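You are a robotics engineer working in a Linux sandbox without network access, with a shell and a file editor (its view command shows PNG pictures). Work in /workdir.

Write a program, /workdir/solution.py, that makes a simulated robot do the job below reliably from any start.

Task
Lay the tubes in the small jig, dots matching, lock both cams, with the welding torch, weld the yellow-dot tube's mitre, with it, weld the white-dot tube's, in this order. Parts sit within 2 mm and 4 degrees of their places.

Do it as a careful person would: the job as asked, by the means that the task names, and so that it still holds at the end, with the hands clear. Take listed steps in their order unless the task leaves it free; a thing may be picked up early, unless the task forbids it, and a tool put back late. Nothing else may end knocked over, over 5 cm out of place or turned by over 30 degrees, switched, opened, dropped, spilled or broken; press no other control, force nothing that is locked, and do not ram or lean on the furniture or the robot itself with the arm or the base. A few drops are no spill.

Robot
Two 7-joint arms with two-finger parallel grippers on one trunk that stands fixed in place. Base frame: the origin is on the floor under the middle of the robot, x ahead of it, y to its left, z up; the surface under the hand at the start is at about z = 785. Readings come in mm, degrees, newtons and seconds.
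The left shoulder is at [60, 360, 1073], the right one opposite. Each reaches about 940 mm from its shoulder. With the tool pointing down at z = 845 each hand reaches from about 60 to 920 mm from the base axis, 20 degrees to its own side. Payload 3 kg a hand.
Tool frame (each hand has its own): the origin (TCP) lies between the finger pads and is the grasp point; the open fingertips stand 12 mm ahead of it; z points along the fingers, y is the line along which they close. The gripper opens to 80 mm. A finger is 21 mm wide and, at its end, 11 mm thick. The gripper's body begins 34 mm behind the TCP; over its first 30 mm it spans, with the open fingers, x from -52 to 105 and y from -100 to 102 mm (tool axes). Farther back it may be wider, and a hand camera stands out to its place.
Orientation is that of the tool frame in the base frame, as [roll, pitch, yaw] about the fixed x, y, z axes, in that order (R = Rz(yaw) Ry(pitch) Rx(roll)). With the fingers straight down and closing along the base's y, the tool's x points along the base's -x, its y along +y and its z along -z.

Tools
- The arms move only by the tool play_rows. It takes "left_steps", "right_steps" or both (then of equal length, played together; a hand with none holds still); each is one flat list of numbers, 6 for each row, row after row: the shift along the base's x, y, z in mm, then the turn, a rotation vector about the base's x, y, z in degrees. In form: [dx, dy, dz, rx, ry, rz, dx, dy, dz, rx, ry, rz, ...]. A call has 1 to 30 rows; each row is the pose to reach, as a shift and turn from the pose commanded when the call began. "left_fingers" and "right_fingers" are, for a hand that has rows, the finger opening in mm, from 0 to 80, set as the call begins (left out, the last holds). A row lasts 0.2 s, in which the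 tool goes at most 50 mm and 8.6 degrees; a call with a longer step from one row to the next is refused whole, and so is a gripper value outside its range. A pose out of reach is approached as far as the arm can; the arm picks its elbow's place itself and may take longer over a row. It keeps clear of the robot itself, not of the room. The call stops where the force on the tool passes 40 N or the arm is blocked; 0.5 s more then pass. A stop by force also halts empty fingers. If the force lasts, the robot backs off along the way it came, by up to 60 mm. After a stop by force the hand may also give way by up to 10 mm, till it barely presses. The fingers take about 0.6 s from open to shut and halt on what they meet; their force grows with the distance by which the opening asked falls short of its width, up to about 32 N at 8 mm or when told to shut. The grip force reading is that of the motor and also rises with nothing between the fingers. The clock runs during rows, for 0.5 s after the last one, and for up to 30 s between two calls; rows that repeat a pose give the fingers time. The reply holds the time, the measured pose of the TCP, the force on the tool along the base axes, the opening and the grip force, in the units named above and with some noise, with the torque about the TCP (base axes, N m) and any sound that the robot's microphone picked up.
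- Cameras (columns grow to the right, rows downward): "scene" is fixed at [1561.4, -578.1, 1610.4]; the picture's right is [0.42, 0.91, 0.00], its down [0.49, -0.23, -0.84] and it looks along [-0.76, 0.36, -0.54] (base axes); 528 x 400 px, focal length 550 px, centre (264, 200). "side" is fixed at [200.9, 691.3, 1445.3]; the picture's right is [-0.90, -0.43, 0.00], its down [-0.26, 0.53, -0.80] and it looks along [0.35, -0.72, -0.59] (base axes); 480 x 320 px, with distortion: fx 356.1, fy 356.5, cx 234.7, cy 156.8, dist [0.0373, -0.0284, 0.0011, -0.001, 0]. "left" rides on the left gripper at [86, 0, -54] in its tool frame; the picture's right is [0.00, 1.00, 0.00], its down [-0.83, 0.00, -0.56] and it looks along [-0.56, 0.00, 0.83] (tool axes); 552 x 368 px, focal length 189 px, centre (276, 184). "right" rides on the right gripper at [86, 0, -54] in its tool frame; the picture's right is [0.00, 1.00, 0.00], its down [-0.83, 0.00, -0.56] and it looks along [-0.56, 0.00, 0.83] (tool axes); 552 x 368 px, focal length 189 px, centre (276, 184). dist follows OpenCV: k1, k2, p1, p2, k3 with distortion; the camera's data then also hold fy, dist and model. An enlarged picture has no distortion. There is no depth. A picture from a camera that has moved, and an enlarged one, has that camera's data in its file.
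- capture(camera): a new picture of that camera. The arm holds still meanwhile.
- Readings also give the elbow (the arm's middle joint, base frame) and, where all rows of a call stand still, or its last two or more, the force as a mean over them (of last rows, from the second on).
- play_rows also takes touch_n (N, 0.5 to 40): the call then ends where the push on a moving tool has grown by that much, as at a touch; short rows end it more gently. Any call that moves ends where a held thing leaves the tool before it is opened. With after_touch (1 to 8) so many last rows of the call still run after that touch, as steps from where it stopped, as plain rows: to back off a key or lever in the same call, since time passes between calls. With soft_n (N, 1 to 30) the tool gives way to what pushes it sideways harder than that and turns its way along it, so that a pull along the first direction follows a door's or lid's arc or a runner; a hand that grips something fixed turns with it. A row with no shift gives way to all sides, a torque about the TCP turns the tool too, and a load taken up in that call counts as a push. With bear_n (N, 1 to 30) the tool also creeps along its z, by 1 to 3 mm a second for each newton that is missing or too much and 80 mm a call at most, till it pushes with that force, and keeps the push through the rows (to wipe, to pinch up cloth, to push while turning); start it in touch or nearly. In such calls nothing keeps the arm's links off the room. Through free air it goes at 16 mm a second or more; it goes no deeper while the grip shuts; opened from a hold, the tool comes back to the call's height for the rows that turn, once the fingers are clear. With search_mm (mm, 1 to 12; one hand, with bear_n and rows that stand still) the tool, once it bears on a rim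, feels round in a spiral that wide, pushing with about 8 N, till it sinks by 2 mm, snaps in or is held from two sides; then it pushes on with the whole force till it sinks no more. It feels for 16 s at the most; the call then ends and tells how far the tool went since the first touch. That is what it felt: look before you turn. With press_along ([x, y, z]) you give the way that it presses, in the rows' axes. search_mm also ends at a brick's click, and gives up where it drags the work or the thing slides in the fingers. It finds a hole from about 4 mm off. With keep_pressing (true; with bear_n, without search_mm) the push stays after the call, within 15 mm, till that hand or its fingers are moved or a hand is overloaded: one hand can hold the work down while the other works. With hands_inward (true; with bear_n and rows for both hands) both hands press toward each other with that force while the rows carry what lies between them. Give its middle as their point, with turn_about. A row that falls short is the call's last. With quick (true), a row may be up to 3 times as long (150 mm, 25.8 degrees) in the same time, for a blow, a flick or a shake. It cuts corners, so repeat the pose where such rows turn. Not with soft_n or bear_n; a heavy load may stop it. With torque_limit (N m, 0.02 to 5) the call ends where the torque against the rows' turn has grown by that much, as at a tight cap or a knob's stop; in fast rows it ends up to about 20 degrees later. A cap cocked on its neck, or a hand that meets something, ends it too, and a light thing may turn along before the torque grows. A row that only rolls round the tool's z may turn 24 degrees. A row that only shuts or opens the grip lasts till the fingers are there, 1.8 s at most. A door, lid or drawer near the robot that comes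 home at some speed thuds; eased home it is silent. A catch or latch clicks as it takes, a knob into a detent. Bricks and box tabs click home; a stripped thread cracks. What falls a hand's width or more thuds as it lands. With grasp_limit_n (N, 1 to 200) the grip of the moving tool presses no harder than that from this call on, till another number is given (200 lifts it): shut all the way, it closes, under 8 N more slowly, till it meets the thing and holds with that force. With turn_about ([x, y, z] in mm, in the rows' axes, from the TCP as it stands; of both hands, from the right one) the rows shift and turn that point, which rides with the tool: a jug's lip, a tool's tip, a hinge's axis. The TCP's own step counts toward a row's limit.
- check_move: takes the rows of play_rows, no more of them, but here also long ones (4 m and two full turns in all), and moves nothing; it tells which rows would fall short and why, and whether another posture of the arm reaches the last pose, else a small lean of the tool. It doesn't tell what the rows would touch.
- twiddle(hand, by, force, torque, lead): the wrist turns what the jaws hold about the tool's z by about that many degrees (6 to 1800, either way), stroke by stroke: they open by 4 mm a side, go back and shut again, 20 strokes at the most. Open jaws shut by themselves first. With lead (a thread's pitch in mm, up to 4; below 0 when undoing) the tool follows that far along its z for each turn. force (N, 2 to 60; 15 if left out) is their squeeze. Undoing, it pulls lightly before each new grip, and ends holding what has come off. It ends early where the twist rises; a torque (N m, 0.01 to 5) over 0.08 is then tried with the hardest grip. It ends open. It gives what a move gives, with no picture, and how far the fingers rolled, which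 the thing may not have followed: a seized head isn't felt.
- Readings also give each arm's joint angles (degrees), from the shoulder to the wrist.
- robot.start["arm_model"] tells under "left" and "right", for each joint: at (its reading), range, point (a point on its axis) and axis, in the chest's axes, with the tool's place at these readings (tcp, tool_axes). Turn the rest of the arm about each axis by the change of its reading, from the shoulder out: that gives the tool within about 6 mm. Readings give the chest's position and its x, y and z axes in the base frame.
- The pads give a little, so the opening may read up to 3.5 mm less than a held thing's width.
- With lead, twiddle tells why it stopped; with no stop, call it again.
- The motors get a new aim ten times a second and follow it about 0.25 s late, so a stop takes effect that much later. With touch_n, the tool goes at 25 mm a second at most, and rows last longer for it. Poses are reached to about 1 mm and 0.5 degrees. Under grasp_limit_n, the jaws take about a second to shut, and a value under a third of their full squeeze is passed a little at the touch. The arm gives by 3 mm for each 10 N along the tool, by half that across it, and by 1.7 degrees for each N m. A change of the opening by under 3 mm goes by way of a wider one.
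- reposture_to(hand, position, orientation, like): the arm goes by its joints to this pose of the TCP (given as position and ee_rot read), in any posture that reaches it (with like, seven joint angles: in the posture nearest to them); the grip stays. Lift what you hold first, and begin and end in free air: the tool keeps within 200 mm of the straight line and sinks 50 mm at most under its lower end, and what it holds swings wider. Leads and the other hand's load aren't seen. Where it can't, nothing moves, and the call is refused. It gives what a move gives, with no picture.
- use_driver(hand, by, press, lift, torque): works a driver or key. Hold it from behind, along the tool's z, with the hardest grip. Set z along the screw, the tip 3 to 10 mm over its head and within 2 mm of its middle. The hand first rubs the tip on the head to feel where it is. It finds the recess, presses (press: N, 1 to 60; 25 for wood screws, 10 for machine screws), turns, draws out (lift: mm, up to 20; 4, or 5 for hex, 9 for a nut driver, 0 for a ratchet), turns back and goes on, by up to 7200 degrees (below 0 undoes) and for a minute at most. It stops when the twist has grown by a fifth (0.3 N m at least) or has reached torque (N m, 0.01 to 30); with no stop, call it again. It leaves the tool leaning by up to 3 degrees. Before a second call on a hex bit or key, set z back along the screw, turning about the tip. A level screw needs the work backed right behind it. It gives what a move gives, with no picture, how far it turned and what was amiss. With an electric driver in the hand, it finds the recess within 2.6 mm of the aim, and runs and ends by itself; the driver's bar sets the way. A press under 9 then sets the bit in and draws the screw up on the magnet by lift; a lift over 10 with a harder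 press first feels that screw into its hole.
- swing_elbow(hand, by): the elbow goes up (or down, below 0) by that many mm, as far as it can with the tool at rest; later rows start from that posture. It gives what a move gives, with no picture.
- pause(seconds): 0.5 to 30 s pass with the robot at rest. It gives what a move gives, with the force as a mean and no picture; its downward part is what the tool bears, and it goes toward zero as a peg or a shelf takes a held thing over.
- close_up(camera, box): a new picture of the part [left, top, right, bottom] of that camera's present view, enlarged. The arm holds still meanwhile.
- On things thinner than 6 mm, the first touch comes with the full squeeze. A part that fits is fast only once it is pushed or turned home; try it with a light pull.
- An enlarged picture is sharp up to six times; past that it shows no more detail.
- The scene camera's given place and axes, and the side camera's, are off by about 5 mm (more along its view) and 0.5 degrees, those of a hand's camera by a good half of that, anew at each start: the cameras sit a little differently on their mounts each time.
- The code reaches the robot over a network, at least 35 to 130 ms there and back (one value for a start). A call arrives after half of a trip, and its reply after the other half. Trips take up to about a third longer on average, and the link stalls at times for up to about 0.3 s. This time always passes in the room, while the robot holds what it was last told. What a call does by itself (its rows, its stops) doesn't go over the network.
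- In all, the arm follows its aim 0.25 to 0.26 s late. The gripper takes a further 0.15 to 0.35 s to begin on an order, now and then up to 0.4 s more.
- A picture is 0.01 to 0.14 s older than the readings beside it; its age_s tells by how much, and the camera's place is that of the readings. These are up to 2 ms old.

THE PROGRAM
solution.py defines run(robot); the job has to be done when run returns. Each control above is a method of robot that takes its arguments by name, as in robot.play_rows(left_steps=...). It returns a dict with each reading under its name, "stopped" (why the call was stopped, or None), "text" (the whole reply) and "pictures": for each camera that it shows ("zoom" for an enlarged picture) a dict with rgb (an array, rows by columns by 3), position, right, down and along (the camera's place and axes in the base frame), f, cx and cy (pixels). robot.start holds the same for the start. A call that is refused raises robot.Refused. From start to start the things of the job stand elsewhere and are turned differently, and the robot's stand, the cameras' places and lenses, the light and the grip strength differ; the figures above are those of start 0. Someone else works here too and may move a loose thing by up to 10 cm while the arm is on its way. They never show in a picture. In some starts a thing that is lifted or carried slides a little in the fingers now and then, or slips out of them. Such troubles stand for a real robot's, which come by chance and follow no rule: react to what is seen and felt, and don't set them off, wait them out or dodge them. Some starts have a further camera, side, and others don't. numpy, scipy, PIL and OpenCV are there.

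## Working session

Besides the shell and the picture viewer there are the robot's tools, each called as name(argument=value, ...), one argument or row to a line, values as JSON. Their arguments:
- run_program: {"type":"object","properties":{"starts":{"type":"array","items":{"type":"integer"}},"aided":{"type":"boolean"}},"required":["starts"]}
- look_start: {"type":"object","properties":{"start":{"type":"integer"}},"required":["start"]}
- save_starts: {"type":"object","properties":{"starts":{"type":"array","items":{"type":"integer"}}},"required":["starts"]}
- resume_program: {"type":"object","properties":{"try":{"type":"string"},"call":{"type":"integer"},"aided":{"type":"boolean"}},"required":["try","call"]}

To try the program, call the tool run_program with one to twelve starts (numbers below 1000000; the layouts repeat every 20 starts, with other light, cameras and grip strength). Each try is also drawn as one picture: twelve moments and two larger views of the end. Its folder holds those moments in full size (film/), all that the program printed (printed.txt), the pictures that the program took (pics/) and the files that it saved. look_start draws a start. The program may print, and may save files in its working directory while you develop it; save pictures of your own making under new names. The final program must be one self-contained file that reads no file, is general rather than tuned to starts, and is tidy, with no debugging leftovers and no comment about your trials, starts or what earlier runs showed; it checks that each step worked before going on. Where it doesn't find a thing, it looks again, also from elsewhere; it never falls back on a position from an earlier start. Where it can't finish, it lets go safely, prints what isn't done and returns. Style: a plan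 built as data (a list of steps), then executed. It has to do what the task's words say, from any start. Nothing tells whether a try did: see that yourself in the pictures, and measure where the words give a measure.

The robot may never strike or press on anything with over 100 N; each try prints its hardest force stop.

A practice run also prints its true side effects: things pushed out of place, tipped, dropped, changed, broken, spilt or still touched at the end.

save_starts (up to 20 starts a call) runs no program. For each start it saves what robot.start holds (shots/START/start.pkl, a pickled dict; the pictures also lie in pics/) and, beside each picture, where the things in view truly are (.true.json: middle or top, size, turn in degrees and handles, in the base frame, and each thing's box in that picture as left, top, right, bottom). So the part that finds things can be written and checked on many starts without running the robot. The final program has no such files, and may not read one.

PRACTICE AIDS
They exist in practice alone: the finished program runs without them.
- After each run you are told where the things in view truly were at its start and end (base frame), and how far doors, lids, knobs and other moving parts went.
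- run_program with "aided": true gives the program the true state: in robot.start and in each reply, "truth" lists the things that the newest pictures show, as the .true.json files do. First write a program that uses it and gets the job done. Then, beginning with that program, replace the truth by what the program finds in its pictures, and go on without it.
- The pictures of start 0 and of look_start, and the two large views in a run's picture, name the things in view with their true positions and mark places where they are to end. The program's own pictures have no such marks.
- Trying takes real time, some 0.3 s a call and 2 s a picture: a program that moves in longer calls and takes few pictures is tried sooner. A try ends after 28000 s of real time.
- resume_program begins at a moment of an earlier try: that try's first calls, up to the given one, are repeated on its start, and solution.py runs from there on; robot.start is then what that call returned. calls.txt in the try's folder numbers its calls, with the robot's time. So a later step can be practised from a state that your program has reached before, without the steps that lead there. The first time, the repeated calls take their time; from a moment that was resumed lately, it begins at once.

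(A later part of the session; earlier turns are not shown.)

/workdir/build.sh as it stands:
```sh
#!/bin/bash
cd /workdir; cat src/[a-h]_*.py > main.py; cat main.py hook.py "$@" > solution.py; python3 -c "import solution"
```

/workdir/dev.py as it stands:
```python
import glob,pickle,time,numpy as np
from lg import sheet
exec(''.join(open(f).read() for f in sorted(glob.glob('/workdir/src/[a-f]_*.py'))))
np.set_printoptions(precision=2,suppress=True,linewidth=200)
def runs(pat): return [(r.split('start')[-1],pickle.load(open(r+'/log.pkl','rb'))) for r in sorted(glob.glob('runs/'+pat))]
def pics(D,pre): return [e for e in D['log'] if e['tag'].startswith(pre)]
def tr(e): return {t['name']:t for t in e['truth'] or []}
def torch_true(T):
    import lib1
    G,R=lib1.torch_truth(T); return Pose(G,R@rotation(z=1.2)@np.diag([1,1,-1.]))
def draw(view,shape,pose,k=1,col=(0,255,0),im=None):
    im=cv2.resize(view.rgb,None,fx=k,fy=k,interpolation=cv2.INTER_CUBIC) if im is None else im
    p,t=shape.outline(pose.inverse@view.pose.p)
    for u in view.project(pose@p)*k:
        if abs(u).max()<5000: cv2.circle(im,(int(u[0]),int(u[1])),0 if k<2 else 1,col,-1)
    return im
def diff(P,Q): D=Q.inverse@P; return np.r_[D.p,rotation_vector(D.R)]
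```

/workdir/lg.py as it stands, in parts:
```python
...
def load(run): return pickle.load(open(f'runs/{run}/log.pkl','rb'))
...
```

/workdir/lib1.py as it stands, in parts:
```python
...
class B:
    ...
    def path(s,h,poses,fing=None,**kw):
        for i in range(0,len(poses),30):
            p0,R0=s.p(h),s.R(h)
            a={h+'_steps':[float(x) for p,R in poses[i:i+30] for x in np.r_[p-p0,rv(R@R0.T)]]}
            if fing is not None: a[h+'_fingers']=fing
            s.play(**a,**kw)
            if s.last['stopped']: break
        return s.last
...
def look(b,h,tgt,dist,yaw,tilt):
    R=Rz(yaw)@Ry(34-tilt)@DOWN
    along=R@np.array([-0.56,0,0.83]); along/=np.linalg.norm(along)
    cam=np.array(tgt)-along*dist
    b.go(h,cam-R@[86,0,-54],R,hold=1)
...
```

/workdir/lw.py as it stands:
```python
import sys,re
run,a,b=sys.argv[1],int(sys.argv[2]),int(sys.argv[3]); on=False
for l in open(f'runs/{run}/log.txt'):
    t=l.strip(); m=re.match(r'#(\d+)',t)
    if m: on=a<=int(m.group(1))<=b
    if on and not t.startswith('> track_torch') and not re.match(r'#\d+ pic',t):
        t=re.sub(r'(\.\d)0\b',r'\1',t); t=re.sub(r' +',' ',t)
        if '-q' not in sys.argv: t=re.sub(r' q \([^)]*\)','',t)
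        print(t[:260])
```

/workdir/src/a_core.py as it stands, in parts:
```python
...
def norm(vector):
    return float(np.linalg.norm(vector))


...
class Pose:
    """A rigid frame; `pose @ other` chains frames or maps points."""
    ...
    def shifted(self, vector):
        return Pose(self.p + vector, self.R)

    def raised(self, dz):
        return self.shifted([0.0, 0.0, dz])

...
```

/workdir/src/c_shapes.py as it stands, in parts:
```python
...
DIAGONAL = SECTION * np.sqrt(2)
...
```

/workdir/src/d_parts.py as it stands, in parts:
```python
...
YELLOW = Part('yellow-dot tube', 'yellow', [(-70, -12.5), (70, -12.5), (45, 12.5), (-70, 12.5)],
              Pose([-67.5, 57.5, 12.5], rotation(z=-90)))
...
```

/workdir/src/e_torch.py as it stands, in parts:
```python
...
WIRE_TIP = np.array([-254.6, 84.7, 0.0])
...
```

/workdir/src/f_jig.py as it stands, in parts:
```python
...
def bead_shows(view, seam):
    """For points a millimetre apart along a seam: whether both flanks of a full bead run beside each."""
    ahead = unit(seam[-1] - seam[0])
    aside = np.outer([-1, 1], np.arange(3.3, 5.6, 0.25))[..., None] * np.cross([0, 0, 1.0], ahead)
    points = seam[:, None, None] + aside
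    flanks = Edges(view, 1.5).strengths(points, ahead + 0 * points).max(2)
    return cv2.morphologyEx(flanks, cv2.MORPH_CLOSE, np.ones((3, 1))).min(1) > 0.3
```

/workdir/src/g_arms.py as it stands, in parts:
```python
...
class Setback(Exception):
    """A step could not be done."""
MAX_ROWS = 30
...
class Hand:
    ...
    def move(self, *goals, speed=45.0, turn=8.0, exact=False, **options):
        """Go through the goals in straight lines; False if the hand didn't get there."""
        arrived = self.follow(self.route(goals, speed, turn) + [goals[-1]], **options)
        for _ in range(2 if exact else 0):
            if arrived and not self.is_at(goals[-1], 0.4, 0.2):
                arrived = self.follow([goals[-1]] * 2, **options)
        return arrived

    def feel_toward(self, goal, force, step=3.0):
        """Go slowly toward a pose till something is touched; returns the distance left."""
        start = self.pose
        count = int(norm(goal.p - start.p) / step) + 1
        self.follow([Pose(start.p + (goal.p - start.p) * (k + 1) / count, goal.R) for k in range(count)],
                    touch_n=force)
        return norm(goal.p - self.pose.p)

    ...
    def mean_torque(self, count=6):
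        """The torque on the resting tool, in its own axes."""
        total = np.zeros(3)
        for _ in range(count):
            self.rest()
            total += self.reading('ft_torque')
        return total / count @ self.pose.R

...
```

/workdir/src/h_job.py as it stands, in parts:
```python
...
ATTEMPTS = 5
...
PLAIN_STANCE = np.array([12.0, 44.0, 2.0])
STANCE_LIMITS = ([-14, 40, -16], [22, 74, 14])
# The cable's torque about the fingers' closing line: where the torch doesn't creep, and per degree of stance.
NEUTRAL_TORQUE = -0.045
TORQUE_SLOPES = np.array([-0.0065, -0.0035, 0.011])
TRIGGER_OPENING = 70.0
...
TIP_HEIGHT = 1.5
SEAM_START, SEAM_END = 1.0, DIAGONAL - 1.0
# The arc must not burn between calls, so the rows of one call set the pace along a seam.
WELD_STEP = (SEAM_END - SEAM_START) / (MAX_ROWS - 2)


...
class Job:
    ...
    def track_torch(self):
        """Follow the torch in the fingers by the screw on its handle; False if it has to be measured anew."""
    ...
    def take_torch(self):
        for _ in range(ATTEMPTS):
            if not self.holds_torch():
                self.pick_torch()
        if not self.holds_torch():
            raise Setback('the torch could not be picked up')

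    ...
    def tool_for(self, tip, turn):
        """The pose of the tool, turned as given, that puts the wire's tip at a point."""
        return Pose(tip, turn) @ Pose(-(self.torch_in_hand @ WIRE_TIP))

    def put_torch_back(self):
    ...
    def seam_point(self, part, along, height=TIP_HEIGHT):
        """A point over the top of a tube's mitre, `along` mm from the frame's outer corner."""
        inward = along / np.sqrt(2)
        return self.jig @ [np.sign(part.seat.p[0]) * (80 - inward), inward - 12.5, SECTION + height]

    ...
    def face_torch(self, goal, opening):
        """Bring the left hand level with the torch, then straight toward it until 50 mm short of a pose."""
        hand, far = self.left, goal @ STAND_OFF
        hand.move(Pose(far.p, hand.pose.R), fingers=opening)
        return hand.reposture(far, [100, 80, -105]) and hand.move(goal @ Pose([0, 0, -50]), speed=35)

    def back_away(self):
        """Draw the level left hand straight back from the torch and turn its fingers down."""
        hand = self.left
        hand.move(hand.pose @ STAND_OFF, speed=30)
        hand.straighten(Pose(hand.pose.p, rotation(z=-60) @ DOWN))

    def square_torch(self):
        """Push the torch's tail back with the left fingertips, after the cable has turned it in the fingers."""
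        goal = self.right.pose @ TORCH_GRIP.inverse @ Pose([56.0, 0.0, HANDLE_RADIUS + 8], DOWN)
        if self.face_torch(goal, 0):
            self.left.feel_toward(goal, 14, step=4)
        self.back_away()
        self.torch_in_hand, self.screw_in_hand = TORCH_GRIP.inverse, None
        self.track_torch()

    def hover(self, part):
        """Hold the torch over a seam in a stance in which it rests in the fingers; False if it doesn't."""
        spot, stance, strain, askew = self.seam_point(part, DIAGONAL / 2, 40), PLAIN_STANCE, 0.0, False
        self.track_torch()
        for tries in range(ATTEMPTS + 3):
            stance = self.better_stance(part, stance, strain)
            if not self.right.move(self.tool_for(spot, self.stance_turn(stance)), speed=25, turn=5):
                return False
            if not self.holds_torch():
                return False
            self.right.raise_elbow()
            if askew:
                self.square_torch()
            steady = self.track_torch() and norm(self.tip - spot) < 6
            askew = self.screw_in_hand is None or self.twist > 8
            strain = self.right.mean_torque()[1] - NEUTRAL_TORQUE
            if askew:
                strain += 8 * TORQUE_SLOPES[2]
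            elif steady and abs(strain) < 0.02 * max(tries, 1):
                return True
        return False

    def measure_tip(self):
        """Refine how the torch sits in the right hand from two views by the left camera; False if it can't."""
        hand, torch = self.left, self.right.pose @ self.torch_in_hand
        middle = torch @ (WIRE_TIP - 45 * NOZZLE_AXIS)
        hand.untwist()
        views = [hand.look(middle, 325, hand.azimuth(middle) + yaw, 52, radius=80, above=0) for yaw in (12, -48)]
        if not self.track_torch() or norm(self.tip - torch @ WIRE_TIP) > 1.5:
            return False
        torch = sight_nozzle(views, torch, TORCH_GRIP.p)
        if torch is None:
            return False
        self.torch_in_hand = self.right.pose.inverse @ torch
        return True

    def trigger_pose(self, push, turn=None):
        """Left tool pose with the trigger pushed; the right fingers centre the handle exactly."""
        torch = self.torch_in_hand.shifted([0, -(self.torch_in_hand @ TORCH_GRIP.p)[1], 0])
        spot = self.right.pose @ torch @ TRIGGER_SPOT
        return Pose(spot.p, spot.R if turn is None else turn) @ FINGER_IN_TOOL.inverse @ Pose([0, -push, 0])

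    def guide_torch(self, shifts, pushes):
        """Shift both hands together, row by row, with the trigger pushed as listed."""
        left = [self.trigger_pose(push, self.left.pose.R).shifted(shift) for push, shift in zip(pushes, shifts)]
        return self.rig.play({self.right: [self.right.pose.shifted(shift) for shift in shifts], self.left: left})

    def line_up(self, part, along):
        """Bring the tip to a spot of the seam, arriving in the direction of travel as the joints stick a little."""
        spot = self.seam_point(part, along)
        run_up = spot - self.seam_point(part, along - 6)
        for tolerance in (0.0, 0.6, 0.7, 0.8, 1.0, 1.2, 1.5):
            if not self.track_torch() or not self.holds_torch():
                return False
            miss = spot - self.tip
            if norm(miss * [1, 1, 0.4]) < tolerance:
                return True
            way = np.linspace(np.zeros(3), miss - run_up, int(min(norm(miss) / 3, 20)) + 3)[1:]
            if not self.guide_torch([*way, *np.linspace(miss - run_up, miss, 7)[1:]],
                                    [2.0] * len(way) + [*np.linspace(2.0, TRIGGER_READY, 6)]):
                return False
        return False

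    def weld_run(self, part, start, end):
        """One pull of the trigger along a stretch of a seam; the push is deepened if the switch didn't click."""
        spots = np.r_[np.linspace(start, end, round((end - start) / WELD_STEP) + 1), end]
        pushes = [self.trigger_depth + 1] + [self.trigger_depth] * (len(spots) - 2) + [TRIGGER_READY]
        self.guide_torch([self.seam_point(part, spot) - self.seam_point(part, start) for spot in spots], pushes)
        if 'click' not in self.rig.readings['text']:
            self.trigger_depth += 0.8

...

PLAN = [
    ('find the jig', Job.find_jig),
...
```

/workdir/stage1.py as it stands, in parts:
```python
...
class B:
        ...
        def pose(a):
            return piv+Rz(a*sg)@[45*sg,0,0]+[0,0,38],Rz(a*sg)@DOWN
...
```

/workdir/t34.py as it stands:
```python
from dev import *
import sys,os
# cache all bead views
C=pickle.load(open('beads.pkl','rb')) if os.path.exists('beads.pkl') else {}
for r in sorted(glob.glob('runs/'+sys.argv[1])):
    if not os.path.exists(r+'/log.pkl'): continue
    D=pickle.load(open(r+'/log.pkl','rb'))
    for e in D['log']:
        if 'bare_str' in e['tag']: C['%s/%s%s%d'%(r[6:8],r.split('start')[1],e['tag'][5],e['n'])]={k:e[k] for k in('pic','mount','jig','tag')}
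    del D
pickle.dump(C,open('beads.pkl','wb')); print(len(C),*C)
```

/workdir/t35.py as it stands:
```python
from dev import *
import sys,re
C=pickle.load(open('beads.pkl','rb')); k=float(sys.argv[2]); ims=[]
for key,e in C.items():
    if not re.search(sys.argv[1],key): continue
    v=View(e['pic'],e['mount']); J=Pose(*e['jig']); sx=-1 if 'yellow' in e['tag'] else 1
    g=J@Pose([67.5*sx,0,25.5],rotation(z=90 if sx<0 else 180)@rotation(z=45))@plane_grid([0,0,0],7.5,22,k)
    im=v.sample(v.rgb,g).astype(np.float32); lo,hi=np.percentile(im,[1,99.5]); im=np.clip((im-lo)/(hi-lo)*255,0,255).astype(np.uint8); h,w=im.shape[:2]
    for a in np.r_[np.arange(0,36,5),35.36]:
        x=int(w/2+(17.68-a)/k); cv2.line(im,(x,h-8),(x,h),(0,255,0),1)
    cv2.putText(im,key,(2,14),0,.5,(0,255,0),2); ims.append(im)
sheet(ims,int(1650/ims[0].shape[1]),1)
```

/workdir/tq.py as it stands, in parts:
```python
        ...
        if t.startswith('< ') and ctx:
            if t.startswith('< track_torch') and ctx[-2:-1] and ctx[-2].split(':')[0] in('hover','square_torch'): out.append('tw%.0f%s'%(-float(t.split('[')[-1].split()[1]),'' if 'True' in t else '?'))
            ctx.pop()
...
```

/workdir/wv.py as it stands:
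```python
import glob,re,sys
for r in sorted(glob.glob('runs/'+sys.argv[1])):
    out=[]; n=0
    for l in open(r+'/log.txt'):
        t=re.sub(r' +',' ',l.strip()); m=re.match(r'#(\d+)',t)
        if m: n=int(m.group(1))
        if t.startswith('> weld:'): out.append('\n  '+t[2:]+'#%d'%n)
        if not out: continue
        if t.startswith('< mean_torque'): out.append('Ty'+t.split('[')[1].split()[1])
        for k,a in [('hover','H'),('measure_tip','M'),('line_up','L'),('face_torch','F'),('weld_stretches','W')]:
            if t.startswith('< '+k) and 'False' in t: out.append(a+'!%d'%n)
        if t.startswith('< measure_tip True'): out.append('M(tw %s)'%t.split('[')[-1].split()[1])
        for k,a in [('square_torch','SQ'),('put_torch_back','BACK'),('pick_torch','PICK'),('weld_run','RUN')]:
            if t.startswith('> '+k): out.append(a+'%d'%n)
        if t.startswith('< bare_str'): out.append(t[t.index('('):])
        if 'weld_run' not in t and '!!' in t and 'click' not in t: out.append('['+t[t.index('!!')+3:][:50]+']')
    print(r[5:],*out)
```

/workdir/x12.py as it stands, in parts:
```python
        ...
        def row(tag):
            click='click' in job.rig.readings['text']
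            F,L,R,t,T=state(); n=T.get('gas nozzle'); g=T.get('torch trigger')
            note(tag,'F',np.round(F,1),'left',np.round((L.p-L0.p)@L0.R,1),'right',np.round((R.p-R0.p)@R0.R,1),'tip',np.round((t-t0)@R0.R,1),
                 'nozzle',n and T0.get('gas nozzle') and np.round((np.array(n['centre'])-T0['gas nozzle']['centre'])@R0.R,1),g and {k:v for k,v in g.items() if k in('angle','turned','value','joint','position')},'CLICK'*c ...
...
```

```bash
cd /workdir && grep -v "^[0-9]* F" runs/042_start130/probe.txt | cut -c1-150; grep CLICK runs/042_start130/probe.txt | grep "^[0-9]" | cut -c1-60; cat t33.py; python3 t33.py '041_*'; python3 t33.py '038_*'; python3 wv.py '042_*' ; ls runs/04[12]*/log.pkl; ls runs/*/log.pkl | wc -l
```

```text
yellow tool R [[-0.69, -0.69, -0.23], [-0.16, -0.16, 0.97], [-0.71, 0.71, -0.0]] held [12.24  0.17 -0.11] {'name': 'gas nozzle', 'centre': [592.0, -37
ready F [-0.4  2.2 -0.7] left [ 0.7 -3.5  0.7] right [-0.1  0.2  0. ] tip [0.1 0.7 0. ] nozzle [0.7 0.7 0.2] {} 
pressed F [-0.5  3.8  1.3] left [-0.6 -9.8 -0.2] right [0.2 0.8 0.6] tip [0.5 1.7 0.7] nozzle [1.4 1.4 0.5] {} CLICK
off F [-0.1 -0.4 -0.1] left [ 1.   0.1 -0.6] right [-0.1  0.  -0. ] tip [-0.1  0.  -0. ] nozzle [0.7 0.7 0.2] {} 
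ready F [ 0.1  2.4 -0.5] left [-0.4 -3.9  0.6] right [-0.1  0.2 -0.3] tip [ 0.1  0.6 -0.4] nozzle [ 0.8  0.9 -0.7] {} 
pressed F [-2.6  3.9  0.2] left [ -0.9 -10.7  -0.7] right [0.6 0.7 0.6] tip [1.  2.1 0.4] nozzle [2.1 2.1 0.7] {} CLICK
off F [-0.4 -0.1 -0.5] left [ 0.5 -1.   0.2] right [-0.3 -0.1 -0.2] tip [-0.3 -0.1 -0.2] nozzle [0.7 0.7 0.2] {} 
zero F [ 0.   0.7 -0.2] left [-0.  -0.1 -0.2] right [-0.2 -0.1 -0.1] tip [-0.2 -0.1 -0.1] nozzle [0.7 0.7 0.2] {} 
white tool R [[-0.36, -0.92, -0.14], [-0.1, -0.11, 0.99], [-0.93, 0.37, -0.05]] held [12.91  0.24 -0.04] {'name': 'gas nozzle', 'centre': [715.0, -43.
ready F [-0.2  2.3 -1. ] left [ 0.7 -4.4 -0.1] right [ 0.1  0.3 -0.3] tip [ 0.3  0.8 -0.3] nozzle [0.4 0.9 0.1] {} 
pressed F [-1.   4.5 -0.6] left [ -0.5 -10.5  -0.2] right [0.8 0.3 0. ] tip [ 1.2  1.7 -0.2] nozzle [1.6 1.5 0.3] {} CLICK
off F [-0.2 -0.4  0.6] left [ 0.6 -2.1 -0.1] right [ 0.1 -0.2 -0.1] tip [ 0.1 -0.2 -0.1] nozzle [0. 0. 0.] {} 
ready F [-0.4  1.1  0.3] left [ 0.3 -3.7  0.8] right [ 0.2 -0.1 -0.2] tip [ 0.4  0.4 -0.1] nozzle [0.4 0.9 0.1] {} 
pressed F [-1.8  3.5 -0.1] left [ -0.3 -10.2  -0. ] right [1.  0.3 0.5] tip [1.5 1.7 0.5] nozzle [2.  2.4 0.5] {} CLICK
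off F [ 0.1  0.6 -0.3] left [ 0.8 -1.  -0.1] right [ 0.2 -0.4 -0.2] tip [ 0.2 -0.4 -0.2] nozzle [0. 0. 0.] {} 
zero F [ 0.3 -1.1  0. ] left [-0.3 -0.2  0.7] right [ 0.2 -0.4 -0.1] tip [ 0.2 -0.4 -0.1] nozzle [0. 0. 0.] {} 
9 F [-2.1  3.1 -0.6] left [-0.9 -8.7 -0.5] right [0.4 0.5 0.
10 F [-2.   2.8  0. ] left [-1.  -9.4  0.8] right [ 0.7  0.2
import glob,re,sys,numpy as np
np.set_printoptions(precision=1,suppress=True,linewidth=200)
num=lambda s:np.array([float(x) for x in re.findall(r'-?\d+\.?\d*(?:e-?\d+)?',s)])
for r in sorted(glob.glob('runs/'+sys.argv[1])):
    try: L=[re.sub(r' +',' ',l.strip()) for l in open(r+'/log.txt')]
    except: continue
    tips=[]; T=None
    for i,l in enumerate(L):
        if 'tip in hand' in l:
            t=num(l[l.index('tip in hand'):]); tips=[t] if l.startswith('< measure_tip') else tips+[t]
        if l.startswith('#') and '(r ' in l and '(l ' in l: T=num(re.findall(r'T \[[^]]*\]',l)[1]); FL=num(re.findall(r'F \([^)]*\)',l)[0])
        if l.startswith('> weld_run'):
            m=L[i+1]; T2=num(re.findall(r'T \[[^]]*\]',m)[1]); nx=next((x for x in L[i:] if 'tip in hand' in x),None)
            hv=next((x for x in L[i::-1] if x.startswith('#') and '(r ' in x and '(l ' not in x),None)
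            d=num(nx[nx.index('tip in hand'):])[:3]-tips[-1][:3] if nx else None
            print(r[5:].replace('_start','/'),l[11],'twist %.1f'%tips[-1][7],'creep z',np.diff([t[2] for t in tips]),'after',d,'Ty %.2f %.2f %.2f'%(num(re.findall(r'T \[[^]]*\]',hv)[0])[1],T[1],T2[1]),'gap',num(m[m.rindex('gap'):])[0])
041/121 y twist 11.4 creep z [0.4 0.3 0.1 0. ] after [-0.1  0.   0.4] Ty -0.02 -0.00 -0.03 gap 34.9
041/121 w twist 11.6 creep z [0.7 0.2] after None Ty -0.04 -0.03 0.02 gap 34.9
041/123 y twist 2.0 creep z [-1.5 -2.  -5.6 -3.3 -2.3 -0.2] after [ 0.4  1.  -2.6] Ty 0.03 0.03 -0.04 gap 34.7
041/123 w twist 0.5 creep z [-0.1 -0. ] after [  0.7  -2.8 -10.6] Ty -0.06 -0.06 -0.06 gap 34.7
041/123 w twist 0.8 creep z [ 0.1 -0.  -0. ] after None Ty 0.01 -0.02 -0.03 gap 35.1
041/124 y twist 4.4 creep z [-0. -0.  0.  0.  0.] after [ 7.  -3.5 -5.1] Ty 0.01 -0.03 0.00 gap 35.1
041/124 w twist 3.6 creep z [-0.2 -0.  -0.   0.   0.  -0. ] after None Ty 0.03 0.07 0.06 gap 35.4
041/126 y twist 0.8 creep z [-0.  0.  0. -0. -0.  0.] after [ 0.   0.  -0.1] Ty -0.02 0.00 0.01 gap 34.8
041/126 w twist 0.7 creep z [ 0. -0.] after [0.1 0.3 0.1] Ty 0.00 0.01 -0.04 gap 34.8
041/126 w twist 0.8 creep z [-0.1  0.1  0.1] after [ 0.  0. -0.] Ty -0.03 -0.04 -0.02 gap 34.8
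041/126 w twist 0.8 creep z [-0.1  0.1  0.1 -0.   0.  -0. ] after None Ty -0.03 -0.06 0.00 gap 34.8
041/129 y twist 7.2 creep z [0.2 0. ] after [0.  0.1 0.1] Ty 0.02 0.01 -0.01 gap 35.2
041/129 w twist 7.2 creep z [ 0. -0.  0. -0.] after None Ty 0.01 0.02 0.02 gap 34.6
041/130 y twist 2.8 creep z [ 0.2 -0.  -0. ] after [0.1 0.2 0. ] Ty -0.00 0.01 -0.01 gap 35.2
041/130 w twist 2.5 creep z [-0.2 -0.1 -0.2 -0.1 -0.1 -0.1] after None Ty -0.01 0.03 -0.02 gap 35.2
041/144 y twist 2.3 creep z [-0. -0.  0.  0.] after [0.  0.  0.1] Ty -0.04 -0.02 0.01 gap 34.7
041/144 w twist 2.1 creep z [-0.1  0.  -0.1] after None Ty 0.09 0.07 -0.00 gap 34.7
041/150 y twist 0.8 creep z [-0.  0. -0. -0.  0.] after [ 0.  0. -0.] Ty 0.01 -0.00 -0.03 gap 35.1
041/150 w twist 0.7 creep z [0.1 0.  0.  0. ] after None Ty -0.02 -0.01 -0.03 gap 35.1
038/101 y twist 13.4 creep z [ 0.  -0.1] after [  7.3  -2.7 -58.6] Ty -0.01 0.03 -0.04 gap 34.9
038/101 w twist 3.3 creep z [ 0.2  0.  -0.   0.1  0.1] after None Ty -0.02 -0.01 -0.02 gap 34.8
038/102 y twist 2.5 creep z [ 0.1 -0.2 -0. ] after [ -1.   -0.2 -41.5] Ty -0.01 -0.03 -0.04 gap 35.0
038/102 w twist 2.4 creep z [0.  0.1 0. ] after None Ty -0.05 -0.04 -0.02 gap 35.3
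038/103 y twist 5.5 creep z [-0.6 -0.3 -0.2 -0.1] after [ 0.4  0.5 -2.5] Ty 0.01 0.01 0.02 gap 35.1
038/105 y twist 3.3 creep z [-0.  -0.   0.  -0.1] after [ -3.8   1.1 -72.5] Ty 0.02 -0.01 0.00 gap 34.8
038/105 w twist 2.3 creep z [ 0.1  0.   0.   0.  -0.  -0. ] after None Ty -0.01 -0.04 -0.06 gap 34.9
038/107 y twist -0.9 creep z [0. 0. 0.] after [0. 0. 0.] Ty 0.00 0.02 0.01 gap 34.7
038/107 w twist 0.1 creep z [ 0. -0.  0.] after None Ty 0.04 0.02 0.03 gap 34.6
038/110 y twist 1.3 creep z [-0.2 -0.  -0.1] after [0. 0. 0.] Ty -0.01 0.02 -0.02 gap 34.9
038/110 y twist 1.8 creep z [-0.3 -0.1  0.   0.  -0.1] after [0.  0.1 0.1] Ty -0.01 0.01 -0.01 gap 34.6
038/110 y twist 1.8 creep z [-0.3 -0.1  0.   0.  -0.1  0.1 -0.  -0.1 -0.1  0.   0.5 -0.5] after [0. 0. 0.] Ty -0.01 -0.05 -0.03 gap 34.6
038/110 w twist -1.6 creep z [0.1 0.  0. ] after None Ty -0.04 -0.03 -0.04 gap 34.7
038/114 y twist 0.0 creep z [-0.2 -0.   0. ] after [0. 0. 0.] Ty 0.02 0.02 0.01 gap 34.6
038/114 w twist -5.0 creep z [-0.  -0.   0.1 -0. ] after None Ty -0.02 0.01 -0.00 gap 34.5
038/116 y twist 3.0 creep z [-0.2 -0.2 -0.1] after [ -1.5  -2.4 -43.6] Ty -0.00 -0.02 -0.01 gap 35.0
038/116 w twist -5.7 creep z [ 0.   0.1 -0.  -0. ] after None Ty 0.04 0.00 -0.05 gap 34.5
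042_start120
042_start123
042_start124
042_start130
runs/041_start121/log.pkl
runs/041_start123/log.pkl
runs/041_start130/log.pkl
runs/042_start120/log.pkl
runs/042_start123/log.pkl
runs/042_start124/log.pkl
runs/042_start130/log.pkl
94
```

```bash
cd /workdir && f() { python3 lw.py $1 $2 $3 $4 | grep -v "^[<>] \(face\|back\|mean\)\|^> better" | cut -c1-${5:-260}; echo; }; f 041_start144 388 393 -q; f 041_start144 540 556 -q 420; f 041_start150 360 368; f 041_start126 255 260; grep "better_stance\|mean_torque \[\|< hover\|square_torch None\|< track" runs/042_start124/log.txt | sed 's/  */ /g; s/< better_stance:[a-z]*/\nS/; s/< mean_torque/T/; s/< track_torch \(.\)[a-z]* tip in hand.*> *$/&/; s/tip in hand.*\] \[/ [/; s/< track_torch/tr/' | grep -v "^ >" | tr -d '\n' | sed 's/ S /\nS /g' | cut -c1-200
```

```text
< track_torch True tip in hand [265.5 -87.43 8.82] <[11.9 -0.2 -0.7] [ -0. 2.1 179.4]>
< measure_tip True tip in hand [263.91 -87.45 6.74] <[10.3 -0.1 -0.9] [ -1.7 2.3 179.4]>
> weld_stretches:yellow
#390 586.4 play (r 7 (548.6 -43.8 1101.0) F (0.7 -0.9 -6.4) T [ 0.07 0.04 -0.23] gap 34.7 q (-24 18 41 111 61 83 -107))
#391 588.6 play (l 8 (440.1 176.9 1004.5) F (0.2 0.4 -0.3) T [ 0.01 -0.03 -0. ] gap 69.7 q (12 -19 8 151 28 44 -87))
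REFUSED reposture_to it found no way there; nothing moved
#393 592.4 play (l 15 (438.0 255.9 1251.9) F (0.6 -0.2 -0.9) T [ 0.01 0. -0.01] gap 69.7 q (7 -31 0 125 17 84 -83))

< track_torch True tip in hand [265.59 -87.69 7.99] <[12.1 -0.2 -0.7] [ -0. 2. 179.4]>
< measure_tip True tip in hand [264.17 -88.4 7.02] <[10.7 -0.6 -0.2] [ -1.6 2.1 179.3]>
> weld_stretches:white
#542 792.2 play (r 6 (707.4 -43.2 1102.1) F (1.0 0.1 -7.6) T [ 0.1 0.09 -0.19] gap 34.7 q (-10 48 34 67 48 89 -91))
#543 794.2 play (l 7 (595.8 175.4 1005.3) F (0.1 -0.1 0.5) T [-0.02 0.01 -0.02] gap 69.8 q (-4 5 20 125 21 44 -82))
#544 797.4 repo (l 0 (597.0 176.2 1004.8) F (-0.4 -0.6 -0.2) T [ 0.02 -0.03 0.02] gap 69.8 q (27 20 -28 137 122 99 -147))
#545 800.0 play (l 10 (680.0 -8.7 1053.2) F (-0.4 0.2 -0.4) T [ 0.01 -0.01 0.02] gap 69.8 q (36 27 -17 114 139 78 -142))
#546 802.8 play (l 11 (701.4 -55.2 1067.2) F (0.2 0.3 0.5) T [-0.02 -0.02 0.02] gap 69.8 q (39 31 -17 105 142 73 -140))
> line_up:white
< track_torch True tip in hand [264.18 -88.36 6.94] <[10.7 -0.6 -0.2] [ -1.6 2.1 179.3]>
#549 807.0 play (l 11 (698.1 -57.3 1055.4) F (1.6 1.0 -0.7) T [-0.04 -0.01 0.01] gap 69.9 q (39 32 -16 105 142 74 -141)) (r 11 (707.3 -44.9 1091.9) F (-0.9 -1.4 -7.8) T [ 0.15 0.13 -0.12] gap 34.7 q (-10 48 33 67 48 88 -92))
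< track_torch True tip in hand [264.2 -88.31 6.94] <[10.7 -0.6 -0.2] [ -1.6 2.1 179.3]>
#552 810.5 play (l 8 (698.5 -55.9 1056.5) F (1.6 0.8 -0.6) T [-0.01 0.02 0.02] gap 70.4 q (39 32 -16 105 142 74 -141)) (r 8 (707.8 -43.5 1091.7) F (-1.2 -1.2 -6.3) T [ 0.13 0.07 -0.19] gap 34.7 q (-10 48 33 67 47 88 -92))
< track_torch True tip in hand [264.2 -88.3 6.89] <[10.7 -0.6 -0.2] [ -1.6 2.1 179.3]>
< line_up:white True
> weld_run:white
#555 818.7 play (l 30 (673.2 -33.7 1055.4) F (2.8 0.1 0.3) T [0.04 0.01 0.04] gap 70.5 q (38 27 -16 113 141 77 -143)) (r 30 (683.8 -20.1 1091.4) F (-3.1 -0.5 -7.6) T [ 0.11 -0. -0.15] gap 34.7 q (-10 44 35 74 49 84 -94)) !! heard: click
< weld_run:white None
#556 819.7 play (l 2 (676.7 -32.6 1055.1) F (0.2 0.5 0.0) T [0. 0.02 0.01] gap 69.7 q (38 27 -16 112 141 76 -143))

#361 649.5 play (l 7 (732.8 143.4 1051.5) F (0.7 0.6 0.1) T [ 0.01 -0.01 0.02] gap 70.3)
< bare_stretches:white ()
< weld:white None
> put_torch_back
#362 654.4 play (l 22 (539.3 440.1 1054.9) F (-0.3 -0.6 -0.1) T [ 0.01 -0. -0.01] gap 70.3)
#363 659.2 play (r 21 (662.7 -236.8 1052.5) F (-0.2 0.2 -5.5) T [0.03 0.05 0.04] gap 35.1)
#364 664.0 play (r 21 (663.0 -236.0 1003.6) F (-0.4 -0.2 -6.1) T [ 0.02 0.05 -0.08] gap 35.1)
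#365 668.5 play (r 20 (662.8 -237.1 891.7) F (-0.6 -0.1 -4.9) T [-0.02 0.04 -0.05] gap 35.1)
#366 673.0 play (r 19 (663.9 -235.4 807.0) F (-0.5 0.1 -2.8) T [-0.01 0.01 -0.08] gap 35.1) !! stopped in row 19 (right hand): the force on the tool changed by as much as was asked; the commanded pose now lies on the row's line, as far along as the tool got
#367 674.8 play (r 4 (662.7 -235.0 806.7) F (0.3 -0.6 -0.1) T [-0.01 -0.01 0.02] gap 59.8)
#368 677.0 play (r 8 (663.4 -235.3 907.1) F (0.9 1.6 0.3) T [-0.02 0.01 0.02] gap 59.8)
< put_torch_back None
> withdraw

#255 489.5 repo (l 0 (632.6 64.1 1067.2) F (0.9 -0.6 0.2) T [ 0.01 0.01 -0.01] gap 70.2)
#256 492.3 play (l 11 (680.7 -140.0 1052.6) F (0.2 0.4 -0.6) T [-0.03 0.02 -0.01] gap 70.2)
#257 494.9 play (l 10 (690.8 -189.5 1049.7) F (0.9 -0.2 0.2) T [ 0.02 -0. -0.03] gap 70.2)
> line_up:yellow
< track_torch False tip in hand [270.03 -81.9 -7.61] <[14.7 0.3 -2. ] [ -0. -1.2 -179.4]>
< line_up:yellow False
#260 497.0 play (l 2 (693.6 -188.2 1047.8) F (0.4 -0.3 -0.8) T [0. 0. 0.] gap 70.2)

 tr False  [ -0.3 17.9 179.1]>
S [12. 44. 2.] tr True  [ -0.3 17.9 179.1]> T [ 0.16 0.15 -0.01]
S [18.01 51.66 -9.69] tr True  [ -0.3 17.8 179.1]> T [0.14 0.15 0.01]
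S [ 22. 74. -16.] tr False  [ -0.1 14.7 179.5]> T [0.11 0.09 0.08]
S [ 22. 74. -16.] tr True  [ -0.1 14.6 179.5]> T [0.12 0.16 0.09]
S [ 22. 74. -16.] tr True  [ -0.1 14.5 179.5]> T [0.12 0.15 0.08]
S [ 22. 74. -16.] tr True  [ -0.1 14.4 179.5]> T [0.13 0.19 0.08]
S [ 22. 74. -16.] tr True  [ -0.1 14.2 179.5]> T [0.11 0.16 0.07]
S [ 22. 74. -16.] tr True  [ -0.1 14.2 179.5]> T [0.12 0.17 0.08]< hover:yellow False tr True  [ -0.1 14.1 179.5]>
S [ 5.48 70.22 6.36] tr True  [ -0.1 14. 179.5]> T [0.13 0.14 0.05]
S [ 8.97 70.3 -8.68] tr True  [ -0.1 11.9 179.5]> T [0.12 0.19 0.06]
S [ 22. 74. -16.] tr True  [ -0.1 11.6 179.5]> T [0.13 0.13 0.14]
S [ 22. 74. -16.] tr True  [ -0.1 11.6 179.5]> T [0.11 0.13 0.13]
S [ 22. 74. -16.] tr True  [ -0.1 11.5 179.5]> T [0.13 0.14 0.14]
S [ 22. 74. -16.] tr True  [ -0.1 11.5 179.5]> T [0.14 0.14 0.14]
S [ 22. 74. -16.] tr True  [ -0.1 11.4 179.6]> T [0.14 0.09 0.13]
S [ 22. 74. -16.] tr True  [ -0.1 11.4 179.6]> T [0.13 0.12 0.13]< hover:white False
```

```bash
cd /workdir && cp -r src old/src_041 && cp beads.pkl beads41.pkl && python3 - <<'EOF'
p='src/h_job.py'; s=open(p).read()
def sub(a,b):
    global s
    assert s.count(a)==1,(s.count(a),a); s=s.replace(a,b)
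sub('STANCE_LIMITS = ([-14, 40, -16], [22, 74, 14])','STANCE_LIMITS = ([-14, 40, -7], [17, 74, 14])')
sub('''SEAM_START, SEAM_END = 1.0, DIAGONAL - 1.0
# The arc must not burn between calls, so the rows of one call set the pace along a seam.
WELD_STEP = (SEAM_END - SEAM_START) / (MAX_ROWS - 2)
''','''# How far the tip gives way, in the right tool's axes, as the trigger is pressed.
TIP_GIVE = np.array([1.1, 1.6, 0.0])
# A run is a start and an end along a seam and the step per row. The arc must not burn between calls, so the rows
# of one call set the pace of the first run; a quick second one fills in where the arm hurried.
WELD_STEP = (DIAGONAL - 2.0) / (MAX_ROWS - 2)
WELD_RUNS = [(1.0, DIAGONAL - 1.0, WELD_STEP), (6.5, DIAGONAL - 6.5, 2.0)]
''')
a=s.index("            steady = self.track_torch() and"); b=s.index('    def measure_tip')
s=s[:a]+'''            self.track_torch()
            before = self.torch_in_hand
            strain = np.clip(0.6 * (self.right.mean_torque()[1] - NEUTRAL_TORQUE), -0.05, 0.05)
            steady = self.track_torch() and norm(self.torch_in_hand @ WIRE_TIP - before @ WIRE_TIP) < 0.3 + 0.1 * tries
            askew = self.screw_in_hand is None or self.twist > 8
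            if askew:
                strain += 6 * TORQUE_SLOPES[2]
            elif steady and norm(self.tip - spot) < 6 and (abs(strain) < 0.015 or tries > 1):
                return True
        return False

'''+s[b:]
sub('''        spot = self.seam_point(part, along)
        run_up = spot - self.seam_point(part, along - 6)
''','''        spot = self.seam_point(part, along) - self.right.pose.R @ TIP_GIVE
        run_up = self.seam_point(part, 6) - self.seam_point(part, 0)
''')
a=s.index("    def weld_run("); b=s.index('PLAN = [')
s=s[:a]+'''    def weld_run(self, part, start, end, step):
        """One pull of the trigger along a stretch of a seam; the push is deepened if the switch didn't click."""
        spots = np.r_[np.linspace(start, end, round((end - start) / step) + 1), end]
        pushes = [self.trigger_depth + 2] + [self.trigger_depth] * (len(spots) - 2) + [0.0]
        self.guide_torch([self.seam_point(part, spot) - self.seam_point(part, start) for spot in spots], pushes)
        if 'click' not in self.rig.readings['text']:
            self.trigger_depth += 0.8

    def weld_runs(self, part, runs):
        """Lay a left finger on the trigger and make the runs as far as the torch stays put; False if none was made."""
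        near, made = self.tool_for(self.seam_point(part, runs[0][0], 12), self.right.pose.R), 0
        if self.right.move(near, speed=10, touch_n=5):
            rest = self.trigger_pose(0)
            if self.face_torch(rest, TRIGGER_OPENING) and self.left.feel_toward(rest, 5, step=5) < 5:
                while made < len(runs) and self.line_up(part, runs[made][0]):
                    self.weld_run(part, *runs[made])
                    made += 1
                self.left.move(self.left.pose @ Pose([0, 3, 0]))
            self.back_away()
        self.right.move(self.right.pose.raised(30), self.right.pose.shifted([0, -170, 50]), speed=20)
        return made > 0

    def bare_stretches(self, part):
        """The stretches of a seam that show no bead from either of two sides."""
        spots = np.arange(1.0, DIAGONAL - 1)
        seam = np.array([self.seam_point(part, spot, 0.5) for spot in spots])
        covered = np.zeros(len(spots), bool)
        for yaw, slant in [(-90, 36), (-60, 28)]:
            covered |= bead_shows(self.left.look(seam.mean(0), 220, yaw, slant, radius=30), seam)
            gaps = np.flatnonzero(np.diff(np.r_[True, covered, True])).reshape(-1, 2)
            stretches = [(spots[first] - 0.5, spots[past - 1] - 0.7) for first, past in gaps if past - first > 2]
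            if not stretches:
                break
        self.left.move(self.left.pose.shifted([0, 150, 80]))
        return stretches

    def weld(self, part):
        runs, failures = WELD_RUNS, 0
        for _ in range(ATTEMPTS + 2):
            self.take_torch()
            if self.hover(part) and self.measure_tip() and self.weld_runs(part, runs):
                runs = [(*stretch, WELD_STEP) for stretch in self.bare_stretches(part)]
                if not runs:
                    return
            else:
                failures += 1
                if failures % 2 == 0:
                    self.put_torch_back()
        raise Setback(f"the {part.name}'s mitre could not be welded")


'''+s[b:]
open(p,'w').write(s)
w=open('wv.py').read().replace("'weld_stretches'","'weld_runs'").replace("t.startswith('> '+k)","t.startswith('> '+k) and not t.startswith('> weld_runs')"); open('wv.py','w').write(w)
w=open('t33.py').read().replace("'> weld_run'","'> weld_run:'"); open('t33.py','w').write(w)
open('x13.py','w').write('''_bare=Job.bare_stretches
def _bare2(s,part):
    mid=s.seam_point(part,DIAGONAL/2,0.5); y=-45 if part is YELLOW else -135
    for yaw,slant in [(y,40),(y,22),(-90,15)]:
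        _ST['stack'].append('extra:%s:%d:%d'%(part.colour,yaw,slant)); s.left.look(mid,220,yaw,slant,radius=30); _ST['stack'].pop()
    return _bare(s,part)
Job.bare_stretches=_bare2
''')
open('t34.py','w').write('''from dev import *
import sys,os
C=pickle.load(open('beads.pkl','rb')) if os.path.exists('beads.pkl') else {}
for r in sorted(glob.glob('runs/'+sys.argv[1])):
    if not os.path.exists(r+'/log.pkl'): continue
    D=pickle.load(open(r+'/log.pkl','rb'))
    for e in D['log']:
        if 'bare_str' in e['tag'] or 'extra' in e['tag']:
            x='x'+e['tag'].split(':')[-1] if 'extra' in e['tag'] else ''
            C['%s/%s%s%d%s'%(r[6:8],r.split('start')[1],e['tag'][5],e['n'],x)]={k:e[k] for k in('pic','mount','jig','tag')}
    del D
pickle.dump(C,open('beads.pkl','wb')); print(len(C))
''')
EOF
./build.sh x13.py
```

```text
(no output)
```

run_program(
  starts=[143,164,146,141,140,149,122,133],
)

```text
start 143: the simulator could not run this start; take another

start 164: the simulator could not run this start; take another

start 146: the simulator could not run this start; take another

start 141: the simulator could not run this start; take another

start 140: the simulator could not run this start; take another

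start 149: the simulator could not run this start; take another

start 122: the simulator could not run this start; take another

start 133: the simulator could not run this start; take another
```

```bash
cd /workdir; ls runs | tail -4; ls -la runs/043_* 2>/dev/null | head -20; free -m; df -h . | tail -1; python3 -c "import solution; print('imports')"
```

```text
043_start140
043_start143
043_start149
043_start164
runs/043_start140:
total 96
drwxr-xr-x   4 agent agent  4096 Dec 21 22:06 .
drwxr-xr-x 154 agent agent  4096 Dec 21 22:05 ..
drwxr-xr-x   2 agent agent  4096 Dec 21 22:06 .link
-rw-r--r--   1 agent agent   615 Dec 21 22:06 log.txt
drwxr-xr-x   2 agent agent  4096 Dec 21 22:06 pics
-rw-r--r--   1 agent agent     0 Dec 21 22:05 printed.txt
-rw-r--r--   1 agent agent 76425 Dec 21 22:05 solution.py

runs/043_start143:
total 96
drwxr-xr-x   4 agent agent  4096 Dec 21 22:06 .
drwxr-xr-x 154 agent agent  4096 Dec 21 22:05 ..
drwxr-xr-x   2 agent agent  4096 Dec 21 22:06 .link
-rw-r--r--   1 agent agent   611 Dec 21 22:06 log.txt
drwxr-xr-x   2 agent agent  4096 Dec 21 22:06 pics
-rw-r--r--   1 agent agent     0 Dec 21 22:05 printed.txt
-rw-r--r--   1 agent agent 76425 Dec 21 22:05 solution.py

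               total        used        free      shared  buff/cache   available
Mem:            3984         330        3543          13         330        3654
Swap:              0           0           0
/dev/vda        252G  4.0G   78G   5% /
imports
```

run_program(
  starts=[160],
)

```text
start 160: the program ran to its end; ended at 487 s after 285 calls; force stops 0; side effects: none; picture: runs/044_start160/film.png
truly, at the start (base frame, mm): mitred bar middle [576.0, 131.0, 797.0], turned 91.0 degrees; yellow-dot tube middle [558.0, 191.0, 797.0], turned -5.0 degrees; white-dot tube middle [537.0, 298.0, 797.0], turned 149.0 degrees; welding torch middle [583.0, -399.0, 801.0], turned -1.0 degrees; yellow cam lever middle [560.0, 10.0, 811.0], turned to 90.0 degrees (shut 0.0, open 90.0); white cam lever middle [670.0, 10.0, 811.0], turned to 90.0 degrees (shut 0.0, open 90.0); butt joint plate middle [764.0, 340.0, 787.0], turned -90.0 degrees; torch trigger middle [593.0, -380.0, 801.0], turned to -0.0 degrees (shut 0.0, open 8.0); angle bracket middle [787.0, -100.0, 804.0], turned -90.0 degrees; fillet base plate middle [770.0, -100.0, 787.0], turned -90.0 degrees; butt joint plate middle [816.0, 340.0, 787.0], turned -90.0 degrees; box section offcut middle [830.0, 542.0, 812.0], turned 0.0 degrees; channel offcut middle [810.0, 29.0, 810.0], turned -90.0 degrees; channel offcut middle [810.0, 106.0, 810.0], turned -92.0 degrees
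truly, at the end (base frame, mm): mitred bar middle [615.0, -138.0, 807.0], turned -90.0 degrees; yellow-dot tube middle [547.0, -80.0, 807.0], turned -90.0 degrees; white-dot tube middle [682.0, -80.0, 807.0], turned -90.0 degrees; welding torch middle [585.0, -401.0, 802.0], turned 1.0 degrees; torch trigger middle [594.0, -381.0, 802.0], turned to -0.0 degrees (shut 0.0, open 8.0); gas nozzle middle [473.0, -527.0, 801.0], turned 1.0 degrees; butt joint plate middle [764.0, 340.0, 787.0], turned -90.0 degrees; box section offcut middle [830.0, 542.0, 812.0], turned 0.0 degrees; butt joint plate middle [816.0, 340.0, 787.0], turned -90.0 degrees; torch cable middle [938.0, -382.0, 857.0]
truly, parts that move: yellow cam lever turns from 0 (shut) to 90 (open) degrees: 90 at the start, -0 to 90 on the way, -0 at the end; white cam lever turns from 0 (shut) to 90 (open) degrees: 90 at the start, -0 to 90 on the way, 0 at the end; torch trigger turns from 0 (shut) to 8 (open) degrees: -0 at the start, -0 to 2.6 on the way, -0 at the end; near clamp arm turns from 0 (shut) to 85 (open) degrees: 1.3 at the start, 1.3 to 1.3 on the way, 1.3 at the end; near clamp handle turns from 0 (shut) to 60 (open) degrees: -0 at the start, -0 to -0 on the way, -0 at the end; first ram pusher slides from 0 (shut) to 25 (open) mm: 21.7 at the start, 21.7 to 21.7 on the way, 21.7 at the end
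The job is done.
```

```bash
cd /workdir; cat runs/043_start140/log.txt | cut -c1-200; ls -d runs/043*; ps aux --sort=-rss | head -5 | cut -c1-150; python3 wv.py '044_*'; python3 t34.py '044_*'; python3 t35.py '^44' 0.11
```

```text
> find_jig
 #1 2.20 play (l 8 (538.80 442.00 1055.50) F (0.70 0.80 -0.40) T [-0.02 -0.04 -0.03] gap 80.10 q (-3 -9 -5 131 -1 57 -8)) 
 #2 4.20 play (r 7 (555.50 -122.40 1111.40) F (1.30 -0.40 0.00) T [-0.02  0.02 -0.  ] gap 80.10 q (14 3 11 107 0 76 5)) 
 #4 pic 0 right
   = search_jig <[ 614. -138.  795.] [0. 0. 0.]>
 > calibrate
  #5 7.60 play (r 7 (592.80 -102.40 937.80) F (0.10 -0.30 -0.20) T [-0.03 -0.01  0.01] gap 80.10 q (14 12 10 129 -5 23 3)) 
  #7 pic 1 right
  #8 12.10 play (r 14 (631.50 -99.90 931.20) F (0.30 0.80 0.40) T [ 0.01 -0.    0.03] gap 80.10 q (22 22 2 109 -2 47 50)) 
  #10 pic 2 right
runs/043_start140
runs/043_start143
runs/043_start149
runs/043_start164
USER       PID %CPU %MEM    VSZ   RSS TTY      STAT START   TIME COMMAND
root         1  0.8  0.2  61916 11004 ?        S<Ll 21:56   0:14 /process_api --firecracker-init --addr 0.0.0.0:2024 --max-ws-buffer-size 32768 --bloc
agent     1567  0.0  0.1   5764  4712 ?        Ss   22:00   0:00 bash /dev/fd/3
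agent     2021  0.0  0.1   7112  4216 ?        R    22:24   0:00 ps aux --sort=-rss
044_start160 
  weld:yellow#143 Ty-0.02 M(tw 3.4) RUN183 RUN192 () 
  weld:white#211 Ty-0.02 M(tw 2.6) RUN245 RUN257 () BACK276
31
```

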